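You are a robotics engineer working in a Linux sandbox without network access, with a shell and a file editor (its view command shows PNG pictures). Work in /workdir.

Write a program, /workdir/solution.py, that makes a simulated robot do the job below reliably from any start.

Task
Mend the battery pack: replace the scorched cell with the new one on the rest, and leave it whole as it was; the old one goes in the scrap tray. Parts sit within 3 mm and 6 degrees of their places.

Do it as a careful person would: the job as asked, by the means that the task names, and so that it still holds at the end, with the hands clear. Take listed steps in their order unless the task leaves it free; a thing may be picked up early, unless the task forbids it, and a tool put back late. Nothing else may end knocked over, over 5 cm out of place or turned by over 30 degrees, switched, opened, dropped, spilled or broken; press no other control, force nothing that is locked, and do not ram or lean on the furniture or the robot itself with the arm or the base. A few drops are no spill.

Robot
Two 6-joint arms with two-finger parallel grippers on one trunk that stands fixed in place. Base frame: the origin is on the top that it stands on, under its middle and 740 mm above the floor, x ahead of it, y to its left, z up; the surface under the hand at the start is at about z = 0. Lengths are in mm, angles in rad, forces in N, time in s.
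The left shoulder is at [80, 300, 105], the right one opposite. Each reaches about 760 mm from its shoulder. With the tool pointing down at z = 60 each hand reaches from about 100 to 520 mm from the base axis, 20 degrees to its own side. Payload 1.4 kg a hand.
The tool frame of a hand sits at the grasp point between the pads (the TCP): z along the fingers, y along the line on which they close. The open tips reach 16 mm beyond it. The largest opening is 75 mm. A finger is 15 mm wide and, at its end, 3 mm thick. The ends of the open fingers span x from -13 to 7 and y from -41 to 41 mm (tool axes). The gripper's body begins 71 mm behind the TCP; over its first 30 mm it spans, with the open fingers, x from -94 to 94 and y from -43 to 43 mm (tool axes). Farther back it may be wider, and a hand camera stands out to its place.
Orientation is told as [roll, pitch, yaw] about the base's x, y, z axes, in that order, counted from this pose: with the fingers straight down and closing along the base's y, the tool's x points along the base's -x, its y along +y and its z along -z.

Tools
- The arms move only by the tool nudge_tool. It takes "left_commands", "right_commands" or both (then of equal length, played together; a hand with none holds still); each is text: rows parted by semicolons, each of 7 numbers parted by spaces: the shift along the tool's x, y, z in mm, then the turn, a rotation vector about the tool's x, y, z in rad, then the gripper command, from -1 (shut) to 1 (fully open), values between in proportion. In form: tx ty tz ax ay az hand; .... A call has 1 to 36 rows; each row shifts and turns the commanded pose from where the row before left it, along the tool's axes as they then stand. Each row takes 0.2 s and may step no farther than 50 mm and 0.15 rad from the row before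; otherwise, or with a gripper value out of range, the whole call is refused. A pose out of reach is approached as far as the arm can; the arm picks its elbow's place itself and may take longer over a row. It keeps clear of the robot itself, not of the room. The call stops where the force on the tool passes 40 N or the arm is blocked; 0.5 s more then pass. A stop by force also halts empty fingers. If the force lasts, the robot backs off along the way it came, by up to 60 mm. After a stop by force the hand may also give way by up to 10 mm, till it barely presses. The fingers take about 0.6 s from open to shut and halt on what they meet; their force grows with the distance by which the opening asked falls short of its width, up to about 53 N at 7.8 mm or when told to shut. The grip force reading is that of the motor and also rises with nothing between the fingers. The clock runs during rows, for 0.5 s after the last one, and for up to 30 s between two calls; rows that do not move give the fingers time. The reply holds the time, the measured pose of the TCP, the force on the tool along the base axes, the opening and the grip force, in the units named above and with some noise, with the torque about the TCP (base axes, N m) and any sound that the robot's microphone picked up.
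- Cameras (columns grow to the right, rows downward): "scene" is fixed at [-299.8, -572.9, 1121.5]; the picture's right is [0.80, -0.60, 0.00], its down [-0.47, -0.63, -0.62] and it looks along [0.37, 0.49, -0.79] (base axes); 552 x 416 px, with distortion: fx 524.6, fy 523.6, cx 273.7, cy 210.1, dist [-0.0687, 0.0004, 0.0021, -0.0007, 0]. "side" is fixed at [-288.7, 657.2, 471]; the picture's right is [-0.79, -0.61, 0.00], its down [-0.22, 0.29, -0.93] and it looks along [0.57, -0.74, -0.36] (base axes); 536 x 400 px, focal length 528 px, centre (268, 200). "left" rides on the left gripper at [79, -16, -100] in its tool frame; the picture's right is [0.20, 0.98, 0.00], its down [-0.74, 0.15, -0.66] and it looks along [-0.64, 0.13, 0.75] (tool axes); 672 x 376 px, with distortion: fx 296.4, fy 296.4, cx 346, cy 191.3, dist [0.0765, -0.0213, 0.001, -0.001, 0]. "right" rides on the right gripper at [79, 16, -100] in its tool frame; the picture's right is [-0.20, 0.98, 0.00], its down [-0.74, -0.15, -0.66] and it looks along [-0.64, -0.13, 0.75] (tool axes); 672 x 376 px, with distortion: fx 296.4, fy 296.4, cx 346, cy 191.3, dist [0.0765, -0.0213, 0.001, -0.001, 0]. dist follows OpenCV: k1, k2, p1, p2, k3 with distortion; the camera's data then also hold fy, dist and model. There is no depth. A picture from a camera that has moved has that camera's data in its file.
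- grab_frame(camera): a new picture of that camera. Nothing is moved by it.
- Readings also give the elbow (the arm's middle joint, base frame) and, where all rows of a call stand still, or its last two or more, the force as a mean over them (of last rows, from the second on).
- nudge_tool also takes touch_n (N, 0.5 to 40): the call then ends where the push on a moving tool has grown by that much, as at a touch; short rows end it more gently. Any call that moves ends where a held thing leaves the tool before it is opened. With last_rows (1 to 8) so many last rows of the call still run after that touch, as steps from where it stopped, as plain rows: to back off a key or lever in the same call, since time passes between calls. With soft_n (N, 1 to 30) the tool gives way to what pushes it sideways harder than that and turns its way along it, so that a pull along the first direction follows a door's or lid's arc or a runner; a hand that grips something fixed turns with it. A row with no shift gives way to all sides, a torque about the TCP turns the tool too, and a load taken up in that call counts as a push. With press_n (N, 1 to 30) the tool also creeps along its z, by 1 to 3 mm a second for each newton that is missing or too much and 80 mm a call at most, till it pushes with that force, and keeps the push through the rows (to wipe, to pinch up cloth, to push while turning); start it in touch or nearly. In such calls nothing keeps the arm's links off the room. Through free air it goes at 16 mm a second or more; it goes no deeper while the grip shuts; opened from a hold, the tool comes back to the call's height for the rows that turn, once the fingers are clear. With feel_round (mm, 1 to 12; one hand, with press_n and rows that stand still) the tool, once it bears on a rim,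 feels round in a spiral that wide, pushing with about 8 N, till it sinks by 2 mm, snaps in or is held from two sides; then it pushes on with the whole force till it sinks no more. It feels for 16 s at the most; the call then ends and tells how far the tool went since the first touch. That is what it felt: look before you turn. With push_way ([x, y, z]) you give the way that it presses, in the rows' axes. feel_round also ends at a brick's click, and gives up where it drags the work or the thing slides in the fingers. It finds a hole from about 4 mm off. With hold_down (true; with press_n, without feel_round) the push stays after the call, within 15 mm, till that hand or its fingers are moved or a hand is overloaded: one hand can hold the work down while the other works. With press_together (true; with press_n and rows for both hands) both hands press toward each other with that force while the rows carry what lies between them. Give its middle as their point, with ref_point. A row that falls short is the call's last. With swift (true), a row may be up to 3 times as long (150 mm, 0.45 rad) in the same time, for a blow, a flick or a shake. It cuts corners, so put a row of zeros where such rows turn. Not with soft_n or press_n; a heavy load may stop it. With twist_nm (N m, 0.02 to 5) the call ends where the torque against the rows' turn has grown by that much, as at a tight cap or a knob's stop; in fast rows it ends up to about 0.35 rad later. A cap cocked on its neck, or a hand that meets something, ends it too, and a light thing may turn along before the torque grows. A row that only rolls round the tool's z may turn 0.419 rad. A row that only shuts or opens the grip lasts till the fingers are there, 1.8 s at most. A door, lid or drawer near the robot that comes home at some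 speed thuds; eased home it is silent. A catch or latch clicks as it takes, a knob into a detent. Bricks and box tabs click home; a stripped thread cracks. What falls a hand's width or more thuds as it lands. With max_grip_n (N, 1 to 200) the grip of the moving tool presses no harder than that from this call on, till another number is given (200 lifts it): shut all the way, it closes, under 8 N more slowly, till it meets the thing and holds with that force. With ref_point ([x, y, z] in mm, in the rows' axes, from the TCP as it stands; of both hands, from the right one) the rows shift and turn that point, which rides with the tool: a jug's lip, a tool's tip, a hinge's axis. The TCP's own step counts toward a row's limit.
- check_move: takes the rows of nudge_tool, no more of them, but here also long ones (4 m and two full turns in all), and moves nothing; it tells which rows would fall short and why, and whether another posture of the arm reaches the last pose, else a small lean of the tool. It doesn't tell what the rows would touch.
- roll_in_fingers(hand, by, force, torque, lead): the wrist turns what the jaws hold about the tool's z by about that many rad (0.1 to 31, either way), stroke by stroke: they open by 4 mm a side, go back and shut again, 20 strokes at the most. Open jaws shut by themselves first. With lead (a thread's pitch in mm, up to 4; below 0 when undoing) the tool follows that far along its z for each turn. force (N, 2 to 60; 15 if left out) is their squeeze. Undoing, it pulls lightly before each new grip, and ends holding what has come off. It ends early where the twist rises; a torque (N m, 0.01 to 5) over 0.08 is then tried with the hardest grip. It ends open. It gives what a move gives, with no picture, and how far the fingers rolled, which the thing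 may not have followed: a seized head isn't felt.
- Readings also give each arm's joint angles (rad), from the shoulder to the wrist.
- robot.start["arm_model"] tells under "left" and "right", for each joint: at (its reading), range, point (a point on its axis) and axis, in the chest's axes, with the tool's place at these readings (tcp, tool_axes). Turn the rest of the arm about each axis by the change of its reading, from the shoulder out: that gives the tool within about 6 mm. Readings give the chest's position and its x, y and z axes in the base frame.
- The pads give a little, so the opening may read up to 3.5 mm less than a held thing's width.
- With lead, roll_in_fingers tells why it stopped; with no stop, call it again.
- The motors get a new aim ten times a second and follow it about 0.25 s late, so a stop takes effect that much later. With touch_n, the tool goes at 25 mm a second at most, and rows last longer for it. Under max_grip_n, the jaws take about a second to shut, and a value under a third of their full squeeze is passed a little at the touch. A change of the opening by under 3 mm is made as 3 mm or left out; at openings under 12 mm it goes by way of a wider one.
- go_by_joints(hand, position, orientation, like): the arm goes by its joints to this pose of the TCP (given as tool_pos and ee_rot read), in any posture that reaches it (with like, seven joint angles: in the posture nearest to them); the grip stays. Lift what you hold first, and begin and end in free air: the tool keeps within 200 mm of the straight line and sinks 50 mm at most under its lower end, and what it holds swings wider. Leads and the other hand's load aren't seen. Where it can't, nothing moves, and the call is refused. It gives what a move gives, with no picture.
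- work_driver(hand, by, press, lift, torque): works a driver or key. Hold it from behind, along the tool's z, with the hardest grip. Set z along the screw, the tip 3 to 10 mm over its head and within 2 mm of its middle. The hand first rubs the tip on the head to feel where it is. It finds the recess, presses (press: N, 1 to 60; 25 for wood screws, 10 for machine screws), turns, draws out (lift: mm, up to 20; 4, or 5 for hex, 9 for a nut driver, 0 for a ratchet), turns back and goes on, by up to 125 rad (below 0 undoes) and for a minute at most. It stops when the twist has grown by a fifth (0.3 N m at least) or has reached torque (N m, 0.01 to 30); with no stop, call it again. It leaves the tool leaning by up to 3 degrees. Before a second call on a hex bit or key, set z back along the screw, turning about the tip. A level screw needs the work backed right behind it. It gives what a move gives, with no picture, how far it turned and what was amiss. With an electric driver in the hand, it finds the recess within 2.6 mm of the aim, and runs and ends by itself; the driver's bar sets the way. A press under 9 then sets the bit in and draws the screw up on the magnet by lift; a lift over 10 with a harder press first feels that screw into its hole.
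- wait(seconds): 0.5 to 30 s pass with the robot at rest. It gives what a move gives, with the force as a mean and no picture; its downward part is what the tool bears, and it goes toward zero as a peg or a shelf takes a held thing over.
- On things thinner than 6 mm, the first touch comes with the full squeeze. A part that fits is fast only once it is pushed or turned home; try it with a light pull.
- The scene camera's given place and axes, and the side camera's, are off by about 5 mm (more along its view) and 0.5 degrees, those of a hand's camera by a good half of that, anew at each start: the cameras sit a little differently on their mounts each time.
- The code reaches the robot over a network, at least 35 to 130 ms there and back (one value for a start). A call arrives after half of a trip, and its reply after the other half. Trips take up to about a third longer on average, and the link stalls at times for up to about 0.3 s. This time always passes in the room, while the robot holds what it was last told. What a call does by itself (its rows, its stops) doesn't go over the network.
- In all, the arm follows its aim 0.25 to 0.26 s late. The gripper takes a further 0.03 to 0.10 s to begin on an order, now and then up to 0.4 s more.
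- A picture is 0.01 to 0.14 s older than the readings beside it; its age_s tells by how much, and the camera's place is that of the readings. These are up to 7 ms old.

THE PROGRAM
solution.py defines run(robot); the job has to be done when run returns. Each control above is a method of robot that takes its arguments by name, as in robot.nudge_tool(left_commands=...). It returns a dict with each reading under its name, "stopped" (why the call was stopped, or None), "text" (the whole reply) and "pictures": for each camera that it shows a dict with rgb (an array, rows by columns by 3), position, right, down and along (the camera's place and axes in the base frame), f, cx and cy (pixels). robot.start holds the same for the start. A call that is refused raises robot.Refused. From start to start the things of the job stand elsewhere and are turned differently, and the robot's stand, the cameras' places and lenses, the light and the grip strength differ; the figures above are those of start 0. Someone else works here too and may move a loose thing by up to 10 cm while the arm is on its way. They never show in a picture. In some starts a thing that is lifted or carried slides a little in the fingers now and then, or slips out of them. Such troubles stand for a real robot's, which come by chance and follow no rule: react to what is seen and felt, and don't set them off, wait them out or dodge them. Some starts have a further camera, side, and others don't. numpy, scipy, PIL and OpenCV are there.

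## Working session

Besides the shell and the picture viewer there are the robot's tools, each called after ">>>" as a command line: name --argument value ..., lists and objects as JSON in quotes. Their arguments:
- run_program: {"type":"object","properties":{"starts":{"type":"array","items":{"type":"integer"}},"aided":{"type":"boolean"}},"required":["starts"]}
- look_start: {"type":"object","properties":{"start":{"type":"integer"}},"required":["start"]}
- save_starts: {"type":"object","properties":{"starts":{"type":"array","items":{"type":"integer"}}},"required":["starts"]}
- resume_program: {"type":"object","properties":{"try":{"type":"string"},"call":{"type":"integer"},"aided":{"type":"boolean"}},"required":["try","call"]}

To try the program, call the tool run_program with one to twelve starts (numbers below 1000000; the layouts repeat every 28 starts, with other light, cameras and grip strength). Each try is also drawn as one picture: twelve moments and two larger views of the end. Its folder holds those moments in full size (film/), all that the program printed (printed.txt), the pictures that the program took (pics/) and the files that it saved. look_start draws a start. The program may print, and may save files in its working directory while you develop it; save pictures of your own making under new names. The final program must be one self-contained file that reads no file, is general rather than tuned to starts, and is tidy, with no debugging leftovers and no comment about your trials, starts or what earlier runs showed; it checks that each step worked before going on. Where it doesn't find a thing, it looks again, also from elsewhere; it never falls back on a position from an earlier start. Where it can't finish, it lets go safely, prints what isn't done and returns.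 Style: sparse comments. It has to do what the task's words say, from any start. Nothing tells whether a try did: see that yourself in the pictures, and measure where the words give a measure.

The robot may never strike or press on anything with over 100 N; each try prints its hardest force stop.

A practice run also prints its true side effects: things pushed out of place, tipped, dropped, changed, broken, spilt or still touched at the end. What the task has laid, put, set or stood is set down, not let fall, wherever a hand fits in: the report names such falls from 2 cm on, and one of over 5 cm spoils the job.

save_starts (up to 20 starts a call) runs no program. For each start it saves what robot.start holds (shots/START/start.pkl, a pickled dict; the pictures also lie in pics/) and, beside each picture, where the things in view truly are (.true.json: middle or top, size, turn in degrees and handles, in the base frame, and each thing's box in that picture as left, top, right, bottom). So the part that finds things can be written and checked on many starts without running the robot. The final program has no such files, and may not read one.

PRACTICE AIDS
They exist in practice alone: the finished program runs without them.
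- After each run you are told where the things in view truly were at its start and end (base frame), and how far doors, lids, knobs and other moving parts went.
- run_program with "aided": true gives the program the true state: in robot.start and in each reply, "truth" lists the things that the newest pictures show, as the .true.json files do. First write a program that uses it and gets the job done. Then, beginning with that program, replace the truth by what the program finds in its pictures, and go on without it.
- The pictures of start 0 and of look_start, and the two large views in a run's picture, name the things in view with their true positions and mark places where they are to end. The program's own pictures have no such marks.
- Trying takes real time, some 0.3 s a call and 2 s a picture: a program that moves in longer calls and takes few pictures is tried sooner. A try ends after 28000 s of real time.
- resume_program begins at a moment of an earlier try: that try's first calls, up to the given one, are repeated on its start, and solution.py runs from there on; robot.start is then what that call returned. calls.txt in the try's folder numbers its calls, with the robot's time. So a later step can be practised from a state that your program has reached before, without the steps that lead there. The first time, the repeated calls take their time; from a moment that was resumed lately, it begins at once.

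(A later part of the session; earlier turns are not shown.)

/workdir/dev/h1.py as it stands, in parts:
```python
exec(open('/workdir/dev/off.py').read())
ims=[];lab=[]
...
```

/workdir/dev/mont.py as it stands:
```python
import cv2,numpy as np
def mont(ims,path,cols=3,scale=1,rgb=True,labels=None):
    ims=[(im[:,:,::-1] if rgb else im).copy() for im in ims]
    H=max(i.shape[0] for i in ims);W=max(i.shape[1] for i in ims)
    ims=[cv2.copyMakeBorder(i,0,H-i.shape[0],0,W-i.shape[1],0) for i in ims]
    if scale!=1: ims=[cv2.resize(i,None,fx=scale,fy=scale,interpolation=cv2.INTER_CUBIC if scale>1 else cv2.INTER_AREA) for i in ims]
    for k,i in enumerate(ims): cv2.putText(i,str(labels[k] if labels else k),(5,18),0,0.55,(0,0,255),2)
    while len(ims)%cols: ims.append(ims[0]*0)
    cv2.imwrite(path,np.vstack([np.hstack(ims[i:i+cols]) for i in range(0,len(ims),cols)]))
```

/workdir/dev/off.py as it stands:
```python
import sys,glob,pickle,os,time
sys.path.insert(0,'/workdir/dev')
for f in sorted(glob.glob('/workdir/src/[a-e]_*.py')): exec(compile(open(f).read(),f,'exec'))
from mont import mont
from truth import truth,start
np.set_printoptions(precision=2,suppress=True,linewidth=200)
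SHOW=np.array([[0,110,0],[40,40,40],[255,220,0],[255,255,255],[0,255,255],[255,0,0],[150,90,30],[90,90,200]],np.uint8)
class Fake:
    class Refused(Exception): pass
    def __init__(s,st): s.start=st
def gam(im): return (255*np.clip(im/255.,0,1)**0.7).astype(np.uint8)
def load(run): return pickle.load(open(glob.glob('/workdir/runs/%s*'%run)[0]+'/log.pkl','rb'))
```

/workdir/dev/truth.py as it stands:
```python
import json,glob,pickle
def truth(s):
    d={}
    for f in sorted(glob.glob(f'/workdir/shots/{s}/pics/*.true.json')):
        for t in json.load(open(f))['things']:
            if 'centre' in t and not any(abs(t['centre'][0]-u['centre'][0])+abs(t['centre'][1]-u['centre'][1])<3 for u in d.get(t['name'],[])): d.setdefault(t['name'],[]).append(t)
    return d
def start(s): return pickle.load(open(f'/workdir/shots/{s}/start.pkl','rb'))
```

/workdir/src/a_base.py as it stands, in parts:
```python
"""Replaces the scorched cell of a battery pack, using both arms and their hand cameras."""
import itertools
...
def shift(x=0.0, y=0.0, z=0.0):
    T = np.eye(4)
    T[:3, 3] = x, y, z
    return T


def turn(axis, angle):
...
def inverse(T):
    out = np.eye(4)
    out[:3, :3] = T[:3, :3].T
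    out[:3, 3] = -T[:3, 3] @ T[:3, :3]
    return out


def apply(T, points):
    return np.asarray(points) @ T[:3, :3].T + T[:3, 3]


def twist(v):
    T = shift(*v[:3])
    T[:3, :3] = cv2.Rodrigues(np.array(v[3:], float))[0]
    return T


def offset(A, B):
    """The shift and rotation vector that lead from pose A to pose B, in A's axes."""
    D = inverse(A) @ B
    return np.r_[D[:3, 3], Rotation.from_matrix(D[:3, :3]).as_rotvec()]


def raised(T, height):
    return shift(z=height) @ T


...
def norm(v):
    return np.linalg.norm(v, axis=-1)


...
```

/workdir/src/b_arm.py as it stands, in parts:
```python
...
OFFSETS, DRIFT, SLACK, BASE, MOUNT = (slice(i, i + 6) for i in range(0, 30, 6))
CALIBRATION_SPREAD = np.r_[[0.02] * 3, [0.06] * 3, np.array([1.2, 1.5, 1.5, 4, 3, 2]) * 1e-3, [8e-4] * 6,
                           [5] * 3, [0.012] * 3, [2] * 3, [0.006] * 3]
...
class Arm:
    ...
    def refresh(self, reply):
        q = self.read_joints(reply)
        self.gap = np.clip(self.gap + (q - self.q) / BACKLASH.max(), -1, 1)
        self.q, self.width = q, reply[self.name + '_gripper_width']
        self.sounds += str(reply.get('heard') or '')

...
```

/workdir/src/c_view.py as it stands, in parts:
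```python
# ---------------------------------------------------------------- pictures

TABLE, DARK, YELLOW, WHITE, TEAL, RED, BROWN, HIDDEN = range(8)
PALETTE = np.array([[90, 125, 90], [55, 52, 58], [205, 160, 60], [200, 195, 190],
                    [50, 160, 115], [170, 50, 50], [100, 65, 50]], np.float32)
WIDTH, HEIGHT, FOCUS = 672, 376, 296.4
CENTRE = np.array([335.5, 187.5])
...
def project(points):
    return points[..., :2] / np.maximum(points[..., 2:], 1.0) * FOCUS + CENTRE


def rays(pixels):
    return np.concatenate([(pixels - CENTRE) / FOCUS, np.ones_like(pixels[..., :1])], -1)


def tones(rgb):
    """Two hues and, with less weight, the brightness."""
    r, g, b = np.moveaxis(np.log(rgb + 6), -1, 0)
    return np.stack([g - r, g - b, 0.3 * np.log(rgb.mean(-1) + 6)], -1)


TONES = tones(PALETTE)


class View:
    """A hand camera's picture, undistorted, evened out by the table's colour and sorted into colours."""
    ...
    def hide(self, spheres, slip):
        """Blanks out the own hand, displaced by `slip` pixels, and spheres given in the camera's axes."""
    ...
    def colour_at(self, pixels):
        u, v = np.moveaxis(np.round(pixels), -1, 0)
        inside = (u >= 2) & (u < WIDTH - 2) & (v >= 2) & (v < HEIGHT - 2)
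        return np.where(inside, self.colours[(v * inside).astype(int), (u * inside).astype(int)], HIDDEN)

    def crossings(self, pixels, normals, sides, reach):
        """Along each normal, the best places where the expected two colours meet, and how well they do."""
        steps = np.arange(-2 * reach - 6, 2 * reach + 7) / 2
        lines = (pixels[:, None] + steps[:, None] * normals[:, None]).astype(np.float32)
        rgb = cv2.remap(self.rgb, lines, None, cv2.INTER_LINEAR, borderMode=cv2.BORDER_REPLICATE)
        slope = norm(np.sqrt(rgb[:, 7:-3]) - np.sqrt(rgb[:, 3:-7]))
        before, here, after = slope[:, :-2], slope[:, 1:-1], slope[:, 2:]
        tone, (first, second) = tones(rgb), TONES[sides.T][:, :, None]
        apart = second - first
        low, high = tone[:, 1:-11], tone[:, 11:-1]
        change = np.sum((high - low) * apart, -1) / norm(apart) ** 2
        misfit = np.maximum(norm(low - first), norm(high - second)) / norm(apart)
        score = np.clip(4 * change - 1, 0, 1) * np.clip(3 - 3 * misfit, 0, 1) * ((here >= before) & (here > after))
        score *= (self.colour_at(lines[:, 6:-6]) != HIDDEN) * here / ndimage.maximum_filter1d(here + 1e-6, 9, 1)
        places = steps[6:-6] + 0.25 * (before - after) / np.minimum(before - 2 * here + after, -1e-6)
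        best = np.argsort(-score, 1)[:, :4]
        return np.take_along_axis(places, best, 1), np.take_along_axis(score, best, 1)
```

View /workdir/v/a.png

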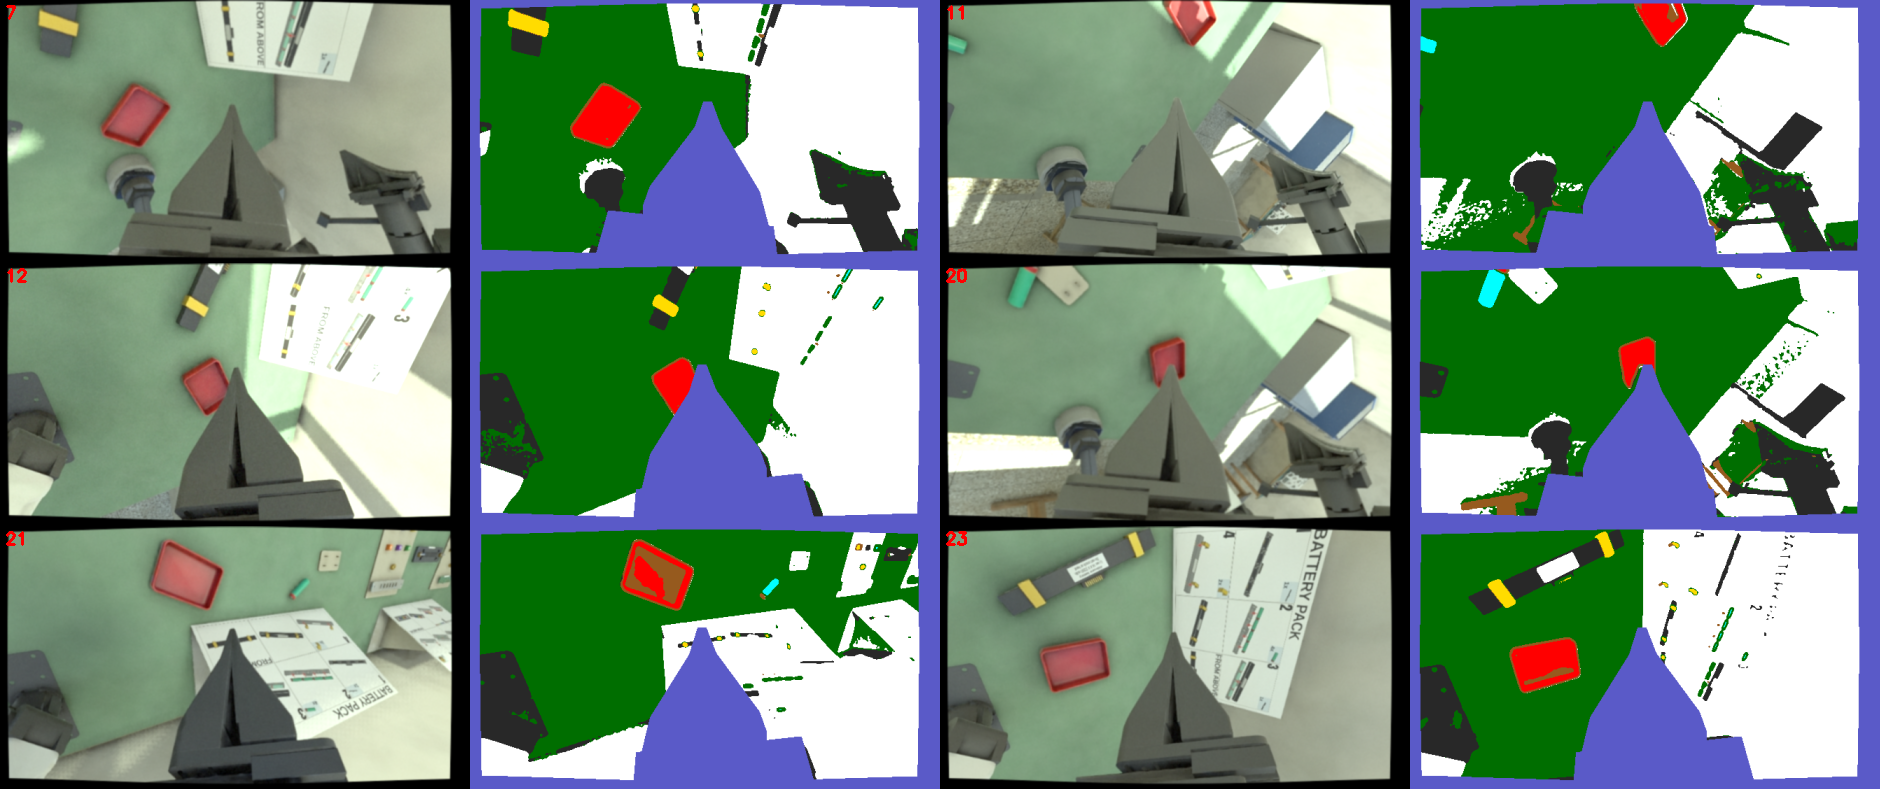

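```bash
cd /workdir; cat > src/d_parts.py <<'E'
# ---------------------------------------------------------------- parts

class Solid:
    """A box, or a rod along x, of one colour, with points and directions along its edges."""

    def __init__(self, colour, xs, ys, zs, rod=False):
        self.colour, self.rod = colour, rod
        self.low, self.high = np.sort(np.array([xs, ys, zs], float)).T
        self.middle, self.half = (self.low + self.high) / 2, (self.high - self.low) / 2
        self.hull = np.array(list(itertools.product(xs, ys, zs)) * 2, float)
        points, ways = [], []
        if rod:
            angles = np.arange(16) * np.pi / 8
            ring = np.c_[0 * angles, np.cos(angles), np.sin(angles)]
            points = [[x, 0, 0] + self.middle * [0, 1, 1] + ring * self.half[1] for x in xs]
            ways = [np.cross([1, 0, 0], ring)] * 2
            self.hull = np.vstack(points)[::2]
        for axis in () if rod else np.flatnonzero(self.half > 1.4):
            for corner in self.hull[:8]:
                if corner[axis] == self.low[axis] and (self.half[Z] > 0.2 or corner[Z] == self.high[Z]):
                    points.append(self.along(corner, axis))
                    ways.append(0 * points[-1] + np.eye(3)[axis])
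        self.points, self.ways = np.vstack(points), np.vstack(ways)

    def along(self, point, axis):
        count = int(2 * (2 * self.half[axis]) ** 0.65)
        line = np.tile(point, (count, 1))
        line[:, axis] = np.linspace(self.low[axis] + 1, self.high[axis] - 1, count)
        return line

    def edges(self, eye):
        _, y, z = eye - self.middle
        if not self.rod or np.hypot(y, z) <= self.half[1]:
            return self.points, self.ways
        angles = np.arctan2(z, y) + np.array([-1, 1]) * np.arccos(self.half[1] / np.hypot(y, z))
        sides = np.vstack([self.along(self.middle + self.half * [0, np.cos(a), np.sin(a)], X) for a in angles])
        return np.vstack([self.points, sides]), np.vstack([self.ways, 0 * sides + [1, 0, 0]])

    def depths(self, eye, ways):
        """How far along each ray from the eye the solid is met."""
        ends = (np.array([self.low, self.high])[..., None] - eye[:, None]) / (ways + 1e-12)
        enter, leave = ends.min(0), ends.max(0)
        if self.rod:
            start, square = (eye - self.middle)[1:], ways[1] ** 2 + ways[2] ** 2 + 1e-12
            nearest = -(start @ ways[1:]) / square
            chord = nearest ** 2 - (start @ start - self.half[1] ** 2) / square
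            chord = np.sign(chord) * np.sqrt(abs(chord))
            enter[1:], leave[1:] = nearest - chord, nearest + chord
        enter = enter.max(0)
        return np.where((enter <= leave.min(0)) & (enter > 0), enter, np.inf)


def both(half):
    return -half, half


def cell_solids(colour):
    return [Solid(colour, (-32.5, 26.5), both(9), both(9), True), Solid(RED, (26.5, 32.5), both(9.1), both(9.1), True)]


SHELL = [Solid(DARK, both(148), both(17), (0, 3)), Solid(DARK, both(148), (14, 17), (0, 6)),
         Solid(DARK, both(148), (-17, -14), (0, 6)), Solid(DARK, (141, 144.5), both(13.5), (0, 16)),
         Solid(DARK, (-144.5, -141), both(13.5), (0, 16))]
PLUG = [Solid(DARK, both(23), (17, 30), (0, 9.5))] + [
    Solid(YELLOW, (x - 1, x + 1), (19.5, 28), (9.5, 9.6)) for x in np.arange(-4, 5) * 4.2]
LID = [Solid(DARK, both(148), both(17), both(9.5)), Solid(WHITE, both(35.25), both(12.3), (9.5, 9.6))]
CLIP = [Solid(YELLOW, both(9.1), both(20.5), (10, 13)), Solid(YELLOW, both(9.1), (17.5, 20.5), both(13)),
        Solid(YELLOW, both(9.1), (-20.5, -17.5), both(13))]
TRAY = [Solid(RED, both(57), both(42), (0, 4))] + [
    Solid(RED, xs, ys, (2, 28)) for s in (-1, 1)
    for xs, ys in (((57 * s, 60 * s), both(43)), (both(58), (42 * s, 45 * s)))]
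LID_SEAT = shift(z=15.5)
CLIP_SEATS = [shift(x, 0, 15) for x in (-104, 104)]
BAYS = [shift(x, 0, 12) for x in (-103.5, -34.5, 34.5, 103.5)]


class Part:
    """A rigid thing whose parent is the table (None), another part or an arm."""

    def __init__(self, name, solids, marks=(), rests=(np.eye(4),), blur=1.0):
        self.name, self.solids, self.marks, self.rests, self.blur = name, solids, marks, rests, blur
        self.parent = self.local = self.seen = None
        self.hull = np.vstack([solid.hull for solid in solids])

    def resting(self, T):
        """The pose T, moved up or down onto the table."""
        return raised(T, -apply(T, self.hull)[:, 2].min())


E
cat > src/e_scene.py <<'E'
# ---------------------------------------------------------------- keeping track of things

ON_TABLE = np.array([60, 60, 0.2, 1e-3, 1e-3, 0.5])
SEATED = np.array([0.2, 0.2, 0.2, 2e-3, 1e-3, 1e-3])
IN_HAND = np.array([3, 1, 3, 0.03, 0.06, 0.03])


class Scene:
    """One Kalman filter over the poses of all parts and the calibrations of both arms."""

    def __init__(self, arms):
        self.arms = arms
        rolls = [turn(X, a * np.pi / 2) for a in (0, 1, -1, 2)]
        self.shell = Part('pack', SHELL, (YELLOW, WHITE, TEAL))
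        self.plug = Part('connector', PLUG)
        self.lid = Part('lid', LID, (WHITE, DARK), rolls)
        self.clips = [Part('clip', CLIP, (YELLOW,), rolls[:2] + rolls[3:] + [turn(Y, np.pi / 2)]) for _ in range(2)]
        self.cells = [Part('cell', cell_solids(TEAL)) for _ in range(3)]
        self.old = Part('scorched cell', cell_solids(BROWN), (BROWN,))
        self.new = Part('new cell', cell_solids(TEAL), (TEAL,))
        self.tray = Part('scrap tray', TRAY, (RED,), blur=3)
        self.parts = [self.shell, self.plug, self.tray, *self.cells, self.old, self.new, self.lid, *self.clips]
        size = 0
        for thing in arms + self.parts:
            thing.slot = slice(size, size + (30 if thing in arms else 6))
            size = thing.slot.stop
        self.zero = np.zeros(size)
        self.P = np.diag(np.r_[CALIBRATION_SPREAD, CALIBRATION_SPREAD, self.zero[60:]] ** 2)
        self.postures = {arm: arm.q for arm in arms}

    def pose(self, thing, x=None):
        x = self.zero if x is None else x
        if isinstance(thing, Part):
            return self.pose(thing.parent, x) @ thing.local @ twist(x[thing.slot])
        return np.eye(4) if thing is None else thing.pose(change=x[thing.slot])

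    def camera(self, view, x=None):
        arm, change = view.arm, (self.zero if x is None else x)[view.arm.slot]
        return arm.pose(view.q, view.gap, change) @ arm.mount @ twist((arm.calibration + change)[MOUNT])

    def known(self):
        return [part for part in self.parts if part.local is not None
                and not (isinstance(part.parent, Part) and part.parent.local is None)]

    def family(self, root):
        return [root] + [part for part in self.known() if part.parent is root]

    def loosened(self, part, spread, axes):
        """The covariance with the part's pose less sure by `spread`, given in those axes."""
        turned = np.kron(np.eye(2), self.pose(part)[:3, :3].T @ axes[:3, :3]) * spread
        P = self.P.copy()
        P[part.slot, part.slot] += turned @ turned.T
        return P

    def put(self, part, parent, local, spread):
        """Starts the part afresh at a pose in its parent, with a spread in the parent's axes."""
        part.parent, part.local, part.seen = parent, local, None
        self.P[part.slot] = self.P[:, part.slot] = 0
        self.P = self.loosened(part, spread, self.pose(parent))

    def hand_over(self, part, parent, spread):
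        self.put(part, parent, inverse(self.pose(parent)) @ self.pose(part), spread)

    def commit(self, x, P):
        for arm in self.arms:
            arm.calibration = arm.calibration + x[arm.slot]
        for part in self.known():
            part.local = part.local @ twist(x[part.slot])
        self.P = (P + P.T) / 2

    def age(self, arm, q):
        """Lets the posture-bound joint errors fade with the way that the arm has gone."""
        kept = 0.97 * np.exp(-norm(q - self.postures[arm]) / 0.6)
        self.postures[arm] = q
        rows = np.arange(len(self.zero))[arm.slot][DRIFT]
        arm.calibration[DRIFT] *= kept
        self.P[rows] *= kept
        self.P[:, rows] *= kept
        self.P[rows, rows] += (1 - kept ** 2) * CALIBRATION_SPREAD[DRIFT] ** 2

    def edges(self, view, parts, x):
        """Points on the parts' edges that should show as a change of colour: owner, place, normal, colours."""
        to_camera = inverse(self.camera(view, x))
        solids = [(part, solid, T, inverse(T)) for part in self.known() for T in [to_camera @ self.pose(part, x)]
                  for solid in part.solids]
        colours = np.array([TABLE] + [solid.colour for _, solid, _, _ in solids])
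        rows = []
        for i, (part, solid, T, back) in enumerate(solids):
            if part in parts:
                points, ways = solid.edges(back[:3, 3])
                rows.append(np.c_[apply(T, points), ways @ T[:3, :3].T, np.full(len(points), i + 1)])
        rows = np.vstack(rows)
        rows = rows[(rows[:, 2] > 15) & (view.colour_at(project(rows[:, :3])) != HIDDEN)
                    & (apply(inverse(to_camera), rows[:, :3])[:, 2] > 4)]
        normals = (project(rows[:, :3] + 0.1 * rows[:, 3:6]) - project(rows[:, :3]))[:, ::-1] * [1, -1]
        rows = np.c_[rows, normals / (norm(normals)[:, None] + 1e-12)]

        def beside(distance):
            ways = rays(project(rows[:, :3]) + np.reshape([-distance, distance], (2, 1, 1)) * rows[:, 7:])
            ways = ways.reshape(-1, 3).T
            depths = [solid.depths(back[:3, 3], back[:3, :3] @ ways) for _, solid, _, back in solids]
            return np.argmin([np.full(ways.shape[1], 1e9)] + depths, 0).reshape(2, -1).T

        met = beside(0.15)
        keep = (met == rows[:, 6:7]).any(1) & (colours[met[:, 0]] != colours[met[:, 1]])
        rows, sides = rows[keep], colours[met[keep]]
        keep = (colours[beside(2.0)] == sides).all(1)
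        owners = np.array([solids[int(i) - 1][0] for i in rows[keep, 6]], object)
        return owners, rows[keep, :3], rows[keep, 7:], sides[keep]

    def sensitivity(self, view, owners, points, normals, x):
        """How each edge point moves along its normal, in pixels, with the filter's state."""
        camera = self.camera(view, x)
        slope = np.c_[normals, -np.sum(normals * points[:, :2], 1) / points[:, 2]] * FOCUS / points[:, 2:]
        places = np.c_[apply(camera, points), np.ones(len(points))]
        levers = ((slope @ camera[:3, :3].T)[:, :, None] * places[:, None]).reshape(-1, 12)

        def motions(pose, slot):
            back = inverse(pose(x))
            return np.array([(pose(x + step) @ back - np.eye(4))[:3].ravel() / 1e-6
                             for step in np.eye(len(x))[slot] * 1e-6]).T

        J = np.zeros((len(points), len(x)))
        J[:, view.arm.slot] = -levers @ motions(lambda y: self.camera(view, y), view.arm.slot)
        for thing in self.arms + self.parts:
            rows = np.array([thing in (owner, getattr(owner, 'parent', None)) for owner in owners])
            if rows.any():
                J[rows, thing.slot] += levers[rows] @ motions(lambda y: self.pose(thing, y), thing.slot)
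        return J

    def fit(self, view, edges, P, x=None, widest=14.0):
        """Fits the state to the picture's edges. Gives state, information and each part's share of found edges."""
        x = self.zero if x is None else x
        for remaining in range(5, -1, -1):
            owners, points, normals, sides = edges(x)
            if len(owners) < 10:
                return x, 0 * P, {}
            J = self.sensitivity(view, owners, points, normals, x)
            blur = np.array([getattr(owner, 'blur', 1.0) for owner in owners])
            spread = np.minimum(1.3 * np.sqrt(abs(np.sum(J @ P * J, 1))), widest)
            places, scores = view.crossings(project(points), normals, sides, int(2.5 * (spread + blur).max()))
            step = self.zero
            for narrowing in np.geomspace(1, 0.25, 7):
                scale = np.maximum(spread * narrowing, 0.7 * blur)
                shares = scores * np.exp(-0.5 * ((places - (J @ step)[:, None]) / scale[:, None]) ** 2)
                shares /= (shares.sum(1, keepdims=True) + 0.1) * (2 * scale[:, None]) ** 2
                H = J.T @ (J * shares.sum(1)[:, None])
                step = np.linalg.solve(np.eye(len(x)) + P @ H, P @ (J.T @ np.sum(shares * places, 1) + H @ x)) - x
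            x, moved = x + step, J @ step
            if remaining == 0 or (spread.max() < 2.8 and abs(moved / blur).max() < 1.5):
                break
            widest = max(2.5, min(spread.max(), widest) / 2.5)
        found = ((abs(places - moved[:, None]) < 1.3 * blur[:, None]) & (scores > 0.2)).any(1)
        quality = {}
        for owner in {None, *owners}:
            rows = (owners == owner) | (owner is None)
            if rows.sum() >= 10:
                expected, met = (normals[r].T @ normals[r] + 1.5 * np.eye(2) for r in (rows, rows & found))
                quality[owner] = np.linalg.eigvals(np.linalg.solve(expected, met)).real.min()
        return x, H, quality

    def accept(self, view, fitted, P):
        x, H, quality = fitted
        self.commit(x, np.linalg.solve(np.eye(len(x)) + P @ H, P))
        for part in self.parts:
            if quality.get(part, 0) > 0.45:
                part.seen = view
E
cat > dev/h2.py <<'E'
exec(open('/workdir/dev/off.py').read())
def setup(st):
    R=Fake(st); arms=[Arm(R,'left',1),Arm(R,'right',-1)]
    for a in arms: a.gain=np.ones(3)
    return Scene(arms)
def overlay(S,v,parts,sc=2,x=None,E=None):
    im=cv2.resize(gam(v.rgb),None,fx=sc,fy=sc,interpolation=cv2.INTER_CUBIC)
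    im[cv2.resize(v.colours,None,fx=sc,fy=sc,interpolation=cv2.INTER_NEAREST)==HIDDEN]//=2
    o,p,n,sd=E or S.edges(v,parts,S.zero if x is None else x)
    if len(o):
        pl,s=v.crossings(project(p),n,sd,4); ok=((abs(pl)<1.3)&(s>.2)).any(1)
        for u,k in zip(project(p),ok): cv2.circle(im,tuple(np.round(((u+.5)*sc-.5)*8).astype(int)),7,(0,0,255) if k else (255,0,255),-1,cv2.LINE_AA,3)
    return im
if __name__=='__main__':
    L=load('004'); S=setup(L[0]['r'] if 'pictures' in L[0].get('r',{}) else start(1))
    S.put(S.shell,None,shift(217,-20)@turn(Z,np.radians(-35)),[5,5,.2,1e-3,1e-3,.02]); S.put(S.lid,S.shell,LID_SEAT,SEATED)
    for c,T in zip(S.clips,CLIP_SEATS): S.put(c,S.shell,T,SEATED*3)
    S.put(S.plug,S.shell,np.eye(4),SEATED*3)
    ims=[]
    for i,e in enumerate(L[1:]):
        a=S.arms[e['h']=='right']; a.refresh(e['r'])
        if 'pic' not in e: continue
        t=time.time(); v=View(e['pic'],a); v.hide([],0); S.age(a,v.q)
        fam=S.family(S.shell); f=S.fit(v,lambda x:S.edges(v,fam,x),S.P)
        d=offset(S.camera(v),S.camera(v,f[0]))
        print(i,e['h'][0],'%.2fs'%(time.time()-t),d[:3],d[3:]*57,' '.join('%s %.2f'%(k.name[:4] if k else 'all',q) for k,q in f[2].items()))
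        if f[2].get(None,0)>.5: S.accept(v,f,S.P)
        if i in (3,9,14,33): ims.append(overlay(S,v,fam,1.4))
    for p in fam: print(p.name,offset(np.eye(4),p.local)*[1,1,1,57,57,57])
    mont(ims,'v/a.png',2,1)
E
python3 dev/h2.py
```

```text
1 r 0.22s [10.15 -8.92  6.13] [-4.82  0.48  1.47] all 0.91 clip 0.86 lid 0.99 conn 0.90 clip 0.83
2 r 0.17s [ 1.49 -0.22  0.94] [0.43 0.53 0.21] all 0.49 conn 0.08 clip 0.62 lid 1.00
3 r 0.12s [ 1.29 -0.22 -0.36] [ 0.35 -0.17 -0.05] all 0.79 clip 0.60 lid 0.98 conn 0.06 clip 0.67
4 r 0.10s [-0.46  0.34 -0.07] [ 0.3   0.17 -0.08] all 0.68 lid 0.85 conn 0.06 clip 0.98
5 r 0.11s [ 0.2  -0.46  0.44] [0.13 0.5  0.09] all 0.49 conn 0.06 clip 0.85 lid 0.99
6 r 0.10s [-0.78  0.02 -0.43] [0.22 0.67 0.  ] all 0.86 clip 1.00 lid 0.99 conn 0.14 clip 0.98
7 r 0.09s [ 0.08 -0.61  0.24] [ 0.01 -0.06 -0.23] all 0.98 conn 0.83 clip 1.00 lid 1.00
8 r 0.10s [ 0.6  -0.37 -0.41] [0.02 0.07 0.14] all 0.83 lid 0.96 conn 0.15 clip 0.89
9 r 0.10s [ 0.49 -0.14 -0.36] [ 0.05 -0.01 -0.08] all 0.80 clip 0.94 lid 0.96 conn 0.10
10 r 0.09s [ 0.52  0.42 -0.34] [-0.11 -0.04  0.01] all 0.91 clip 0.97 lid 0.82
11 r 0.11s [0.66 0.3  0.4 ] [ 0.34  0.05 -0.24] all 0.41 conn 0.09 clip 0.94 lid 0.93
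12 r 0.11s [ 0.51  0.43 -0.23] [ 0.05 -0.04 -0.07] all 0.68 conn 0.19 clip 0.91 lid 0.92
13 r 0.11s [-1.54 -0.74  1.21] [-0.28  0.33  0.06] all 0.83 clip 1.00 lid 0.92 conn 0.11 clip 0.78
14 r 0.09s [0.41 0.36 0.39] [0.23 0.01 0.13] all 0.61 conn 0.09 clip 0.64 lid 0.99
15 r 0.09s [ 0.04 -0.21  0.46] [-0.13 -0.08  0.01] all 0.63 clip 0.52 lid 0.97 conn 0.06
16 r 0.08s [ 0.51  0.   -0.59] [ 0.1  -0.08  0.11] all 0.89 clip 1.00 lid 0.82
17 r 0.09s [-0.06  0.34  0.32] [-0.24 -0.08 -0.04] all 0.78 clip 0.64 lid 0.99 conn 0.11
18 r 0.10s [-0.16 -0.05  0.87] [-0.16 -0.    0.05] all 0.36 conn 0.10 clip 0.51 lid 0.95
19 r 0.09s [-0.03 -0.   -0.38] [-0.    0.05 -0.05] all 0.81 clip 0.60 lid 0.99
20 r 0.09s [-0.02 -0.23 -0.29] [-0.02 -0.09  0.04] all 0.84 clip 0.69 lid 0.96
21 r 0.09s [-0.14 -0.3   0.24] [ 0.11 -0.06 -0.18] all 0.53 clip 0.63 lid 0.96 conn 0.07
22 r 0.09s [ 0.26  0.35 -0.67] [-0.    0.01  0.09] all 0.85 clip 0.78 lid 0.95
23 r 0.10s [ 0.6  -0.25  0.83] [-0.46 -0.2  -0.15] all 0.83 clip 0.77 lid 0.96 conn 0.07 clip 1.00
24 r 0.09s [-0.16 -0.08 -0.32] [ 0.09  0.03 -0.02] all 0.83 clip 0.59 lid 0.97 conn 0.21 clip 0.84
25 r 0.08s [-0.1   0.04 -0.09] [0.01 0.03 0.01] all 0.83 clip 0.53 lid 0.96 conn 0.18 clip 0.90
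26 r 0.07s [-0.03  0.14  0.02] [-0.03  0.03  0.03] all 0.85 clip 0.67 lid 0.96 conn 0.22 clip 0.95
27 r 0.07s [-0.05  0.04 -0.01] [-0.01  0.01  0.01] all 0.85 clip 0.65 lid 0.96 conn 0.28 clip 0.90
28 r 0.08s [-0.09  0.04  0.01] [-0.02  0.01  0.01] all 0.85 clip 0.64 lid 0.96 conn 0.25 clip 0.90
29 r 0.07s [-0.06 -0.   -0.05] [0.   0.   0.01] all 0.84 clip 0.63 lid 0.96 conn 0.22 clip 0.95
33 l 0.13s [20.2  -0.24 -3.01] [ 3.08 -2.79  5.21] all 0.58 clip 0.82 lid 0.92 conn 0.09 clip 1.00
34 l 0.10s [ 0.67  0.89 -0.72] [ 0.49 -0.19  0.08] all 0.48 clip 0.59 lid 0.89 conn 0.06 clip 0.80
35 l 0.12s [-2.12  0.8   1.39] [0.38 0.08 0.02] all 0.35 conn 0.05 clip 0.89 lid 0.83
36 l 0.11s [ 0.25  1.23 -0.48] [ 0.13  0.05 -0.11] all 0.73 clip 0.78 lid 0.87 conn 0.46
37 l 0.12s [ 0.87 -0.18  0.25] [ 0.12 -0.16 -0.04] all 0.42 clip 0.64 lid 0.88 conn 0.08 clip 0.74
38 l 0.10s [ 0.11  0.37 -0.12] [ 0.22 -0.06  0.13] all 0.51 clip 1.00 lid 0.93 conn 0.12 clip 0.93
39 l 0.12s [0.28 0.77 0.1 ] [ 0.17 -0.18 -0.02] all 0.49 conn 0.25 clip 0.62 lid 0.78
40 l 0.09s [0.25 0.31 0.14] [-0.05  0.06  0.01] all 0.87 clip 0.93 lid 0.83
41 l 0.10s [-0.09 -0.03 -0.04] [-0.01 -0.06  0.13] all 0.89 clip 0.94 lid 0.86
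42 l 0.10s [-1.08  1.06  1.51] [ 0.05  0.13 -0.01] all 0.59 conn 0.08 clip 0.57 lid 0.97
43 l 0.10s [-0.07 -0.16  1.07] [-0.15 -0.14 -0.08] all 0.32 conn 0.06 clip 0.56 lid 0.93
44 l 0.10s [-0.07  0.2  -0.43] [-0.14 -0.02  0.02] all 0.86 clip 0.88 lid 0.91 conn 0.34
45 l 0.11s [0.84 0.47 0.28] [ 0.17 -0.2   0.08] all 0.48 clip 0.83 lid 0.95 conn 0.10 clip 0.64
46 l 0.09s [ 0.28  0.23 -1.11] [ 0.03 -0.05  0.14] all 0.97 clip 0.97 lid 0.97
47 l 0.11s [0.94 0.23 0.6 ] [ 0.12 -0.23 -0.09] all 0.46 clip 0.72 lid 0.96 conn 0.09 clip 0.96
48 l 0.10s [-0.42 -0.02  0.72] [-0.21  0.06  0.11] all 0.77 conn 0.53 clip 0.81 lid 0.93
49 l 0.11s [ 0.49  0.65 -0.1 ] [-0.01 -0.11 -0.13] all 0.43 clip 0.61 lid 0.89 conn 0.05 clip 0.64
50 l 0.11s [0.8  0.37 0.07] [ 0.02 -0.25 -0.02] all 0.49 clip 0.92 lid 0.90 conn 0.10 clip 0.79
51 l 0.09s [-0.24  0.33 -0.21] [-0.07  0.01 -0.03] all 0.90 clip 0.98 lid 0.85
52 l 0.10s [0.42 1.31 0.32] [ 0.32 -0.23 -0.14] all 0.75 clip 0.59 lid 0.99 conn 0.39 clip 0.66
53 l 0.10s [ 0.31 -0.54 -0.15] [ 0.09  0.01 -0.04] all 0.40 conn 0.08 clip 0.83 lid 0.95
54 l 0.11s [-0.04  0.2  -0.28] [ 0.09 -0.    0.05] all 0.36 clip 0.61 lid 0.94 conn 0.06 clip 0.41
55 l 0.09s [-0.01 -0.15 -1.12] [ 0.21 -0.1  -0.02] all 0.67 clip 0.61 lid 0.93 conn 0.56
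56 l 0.12s [-0.16  0.15 -0.45] [0.05 0.08 0.02] all 0.50 clip 0.74 lid 0.89 conn 0.20 clip 0.64
57 l 0.11s [-0.09  0.06 -0.37] [0.04 0.05 0.  ] all 0.49 clip 0.70 lid 0.85 conn 0.21 clip 0.63
58 l 0.11s [-0.17  0.18 -0.4 ] [ 0.06  0.05 -0.  ] all 0.45 clip 0.68 lid 0.88 conn 0.13 clip 0.62
59 l 0.11s [-0.28  0.09 -0.36] [0.02 0.02 0.01] all 0.44 clip 0.68 lid 0.86 conn 0.14 clip 0.65
60 l 0.11s [-0.09  0.22 -0.44] [ 0.05  0.04 -0.01] all 0.47 clip 0.73 lid 0.84 conn 0.17 clip 0.65
61 l 0.11s [-0.08  0.23 -0.38] [0.01 0.04 0.02] all 0.46 clip 0.76 lid 0.90 conn 0.13 clip 0.63
pack [218.44 -17.08   0.02  -0.01   0.01 -33.7 ]
connector [-0.52 -1.16 -0.69 -0.1  -0.08  0.08]
lid [ 0.01  0.   15.53 -0.05 -0.03 -0.01]
clip [-104.2     0.07   15.1     0.17   -0.09    0.01]
clip [104.49   0.09  15.47   0.03   0.59   0.01]
```

View /workdir/v/a.png

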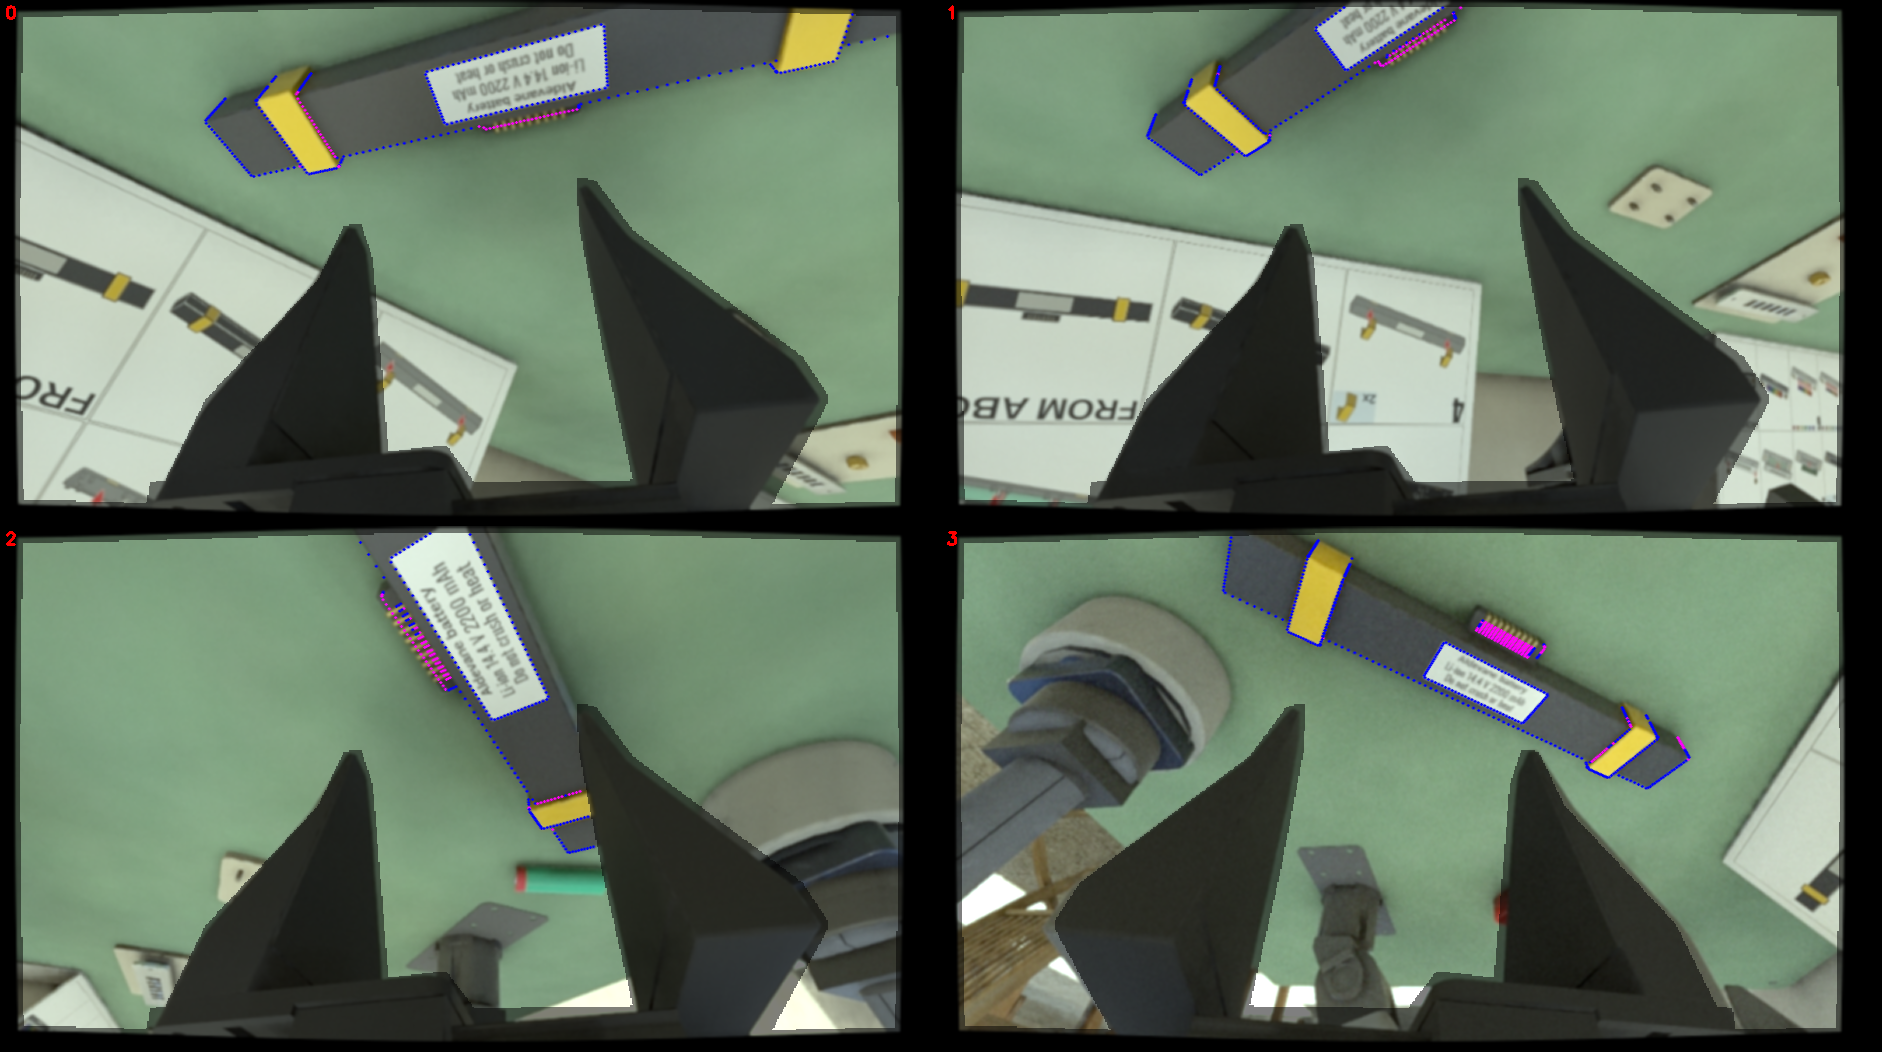

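```bash
cd /workdir; python3 - <<'E'
import re
s=open('src/c_view.py').read()
s=s.replace("""        slope = norm(np.sqrt(rgb[:, 7:-3]) - np.sqrt(rgb[:, 3:-7]))
""","""        slope = np.einsum('nsk,nk->ns', rgb[:, 7:-3] - rgb[:, 3:-7], CONTRASTS[sides[:, 0], sides[:, 1]]).clip(0)
""")
s=s.replace("""TONES = tones(PALETTE)
""","""def contrast(first, second):
    \"\"\"The mix of red, green and blue that tells two colours apart best, however they are shaded.\"\"\"
    shades = PALETTE[[first, second]] * SHADING[[first, second], None]
    return np.linalg.solve(shades.T @ shades + 20 ** 2 * np.eye(3), PALETTE[second] - PALETTE[first])


TONES = tones(PALETTE)
CONTRASTS = np.array([[contrast(a, b) for b in range(HIDDEN)] for a in range(HIDDEN)])
""")
s=s.replace("WIDTH, HEIGHT, FOCUS","SHADING = np.array([0.15, 0.15, 0.4, 0.1, 0.4, 0.4, 0.3])\nWIDTH, HEIGHT, FOCUS",1)
open('src/c_view.py','w').write(s)
E
cat > dev/h3.py <<'E'
exec(open('/workdir/dev/h2.py').read().split("if __name__")[0])
L=load('004'); S=setup(start(1))
S.put(S.shell,None,shift(217,-20)@turn(Z,np.radians(-35)),[5,5,.2,1e-3,1e-3,.02]); S.put(S.lid,S.shell,LID_SEAT,SEATED)
for c,T in zip(S.clips,CLIP_SEATS): S.put(c,S.shell,T,SEATED*3)
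V=[];Q=[]
for i,e in enumerate(L[1:]):
    a=S.arms[e['h']=='right']; a.refresh(e['r'])
    if 'pic' not in e: continue
    v=View(e['pic'],a); v.hide([],0); S.age(a,v.q)
    fam=S.family(S.shell); f=S.fit(v,lambda x:S.edges(v,fam,x),S.P)
    if f[2].get(None,0)>.5: S.accept(v,f,S.P); V.append((i,v,inverse(S.camera(v))@S.pose(S.shell)))
    Q+=[(k.name if k else 'all',q) for k,q in f[2].items()]
for n in ('all','lid','clip'): print(n,np.percentile([q for k,q in Q if k==n],[0,10,50]))
for p in fam: print(p.name,offset(np.eye(4),p.local)*[1,1,1,57,57,57])
def ortho(v,T,z,xs=(-30,30),ys=(12,36),s=10):
    g=np.stack(np.meshgrid(np.arange(*xs,1/s),np.arange(*ys,1/s)),-1); P=np.dstack([g,0*g[...,0]+z])
    im=gam(cv2.remap(v.rgb,project(apply(T,P)).astype(np.float32),None,cv2.INTER_CUBIC))
    for x in range(xs[0],xs[1],5): im[:8,(x-xs[0])*s]=255
    for y in range(15,36,5): im[(y-ys[0])*s,:12]=255
    return im
C=[(norm(inverse(T)[:3,3]-[0,24,10]),i,v,T) for i,v,T in V if (v.colour_at(project(apply(T,[[-20,24,10],[20,24,10]])))!=HIDDEN).all() and inverse(T)[1,3]>-40]
C.sort(key=lambda c:c[0]); C=C[:9]
for c in C: print(c[1],inverse(c[3])[:3,3])
mont([ortho(v,T,10) for _,i,v,T in C],'v/a.png',3,1,labels=[str(c[1]) for c in C])
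pickle.dump([(i,v.rgb,v.colours,T) for i,v,T in V],open('/tmp/V.pkl','wb'))
E
python3 dev/h3.py
```

```text
all [0.72 0.79 0.86]
lid [0.65 0.81 0.89]
clip [0.6  0.71 0.83]
pack [218.55 -16.1    0.01  -0.01   0.01 -33.69]
lid [-0.02  0.   15.4  -0.03 -0.03  0.01]
clip [-104.19   -0.05   15.56   -0.16   -0.3    -0.07]
clip [104.1    0.07  15.52   0.     0.64   0.02]
39 [-79.45   7.39 153.87]
14 [ 66.54 -37.31 157.11]
61 [-13.23 114.62 158.6 ]
60 [-13.12 114.61 158.63]
58 [-12.92 114.64 158.74]
59 [-12.87 114.66 158.75]
57 [-13.   114.62 158.89]
56 [-12.1  114.04 159.45]
37 [-53.94  98.36 165.2 ]
```

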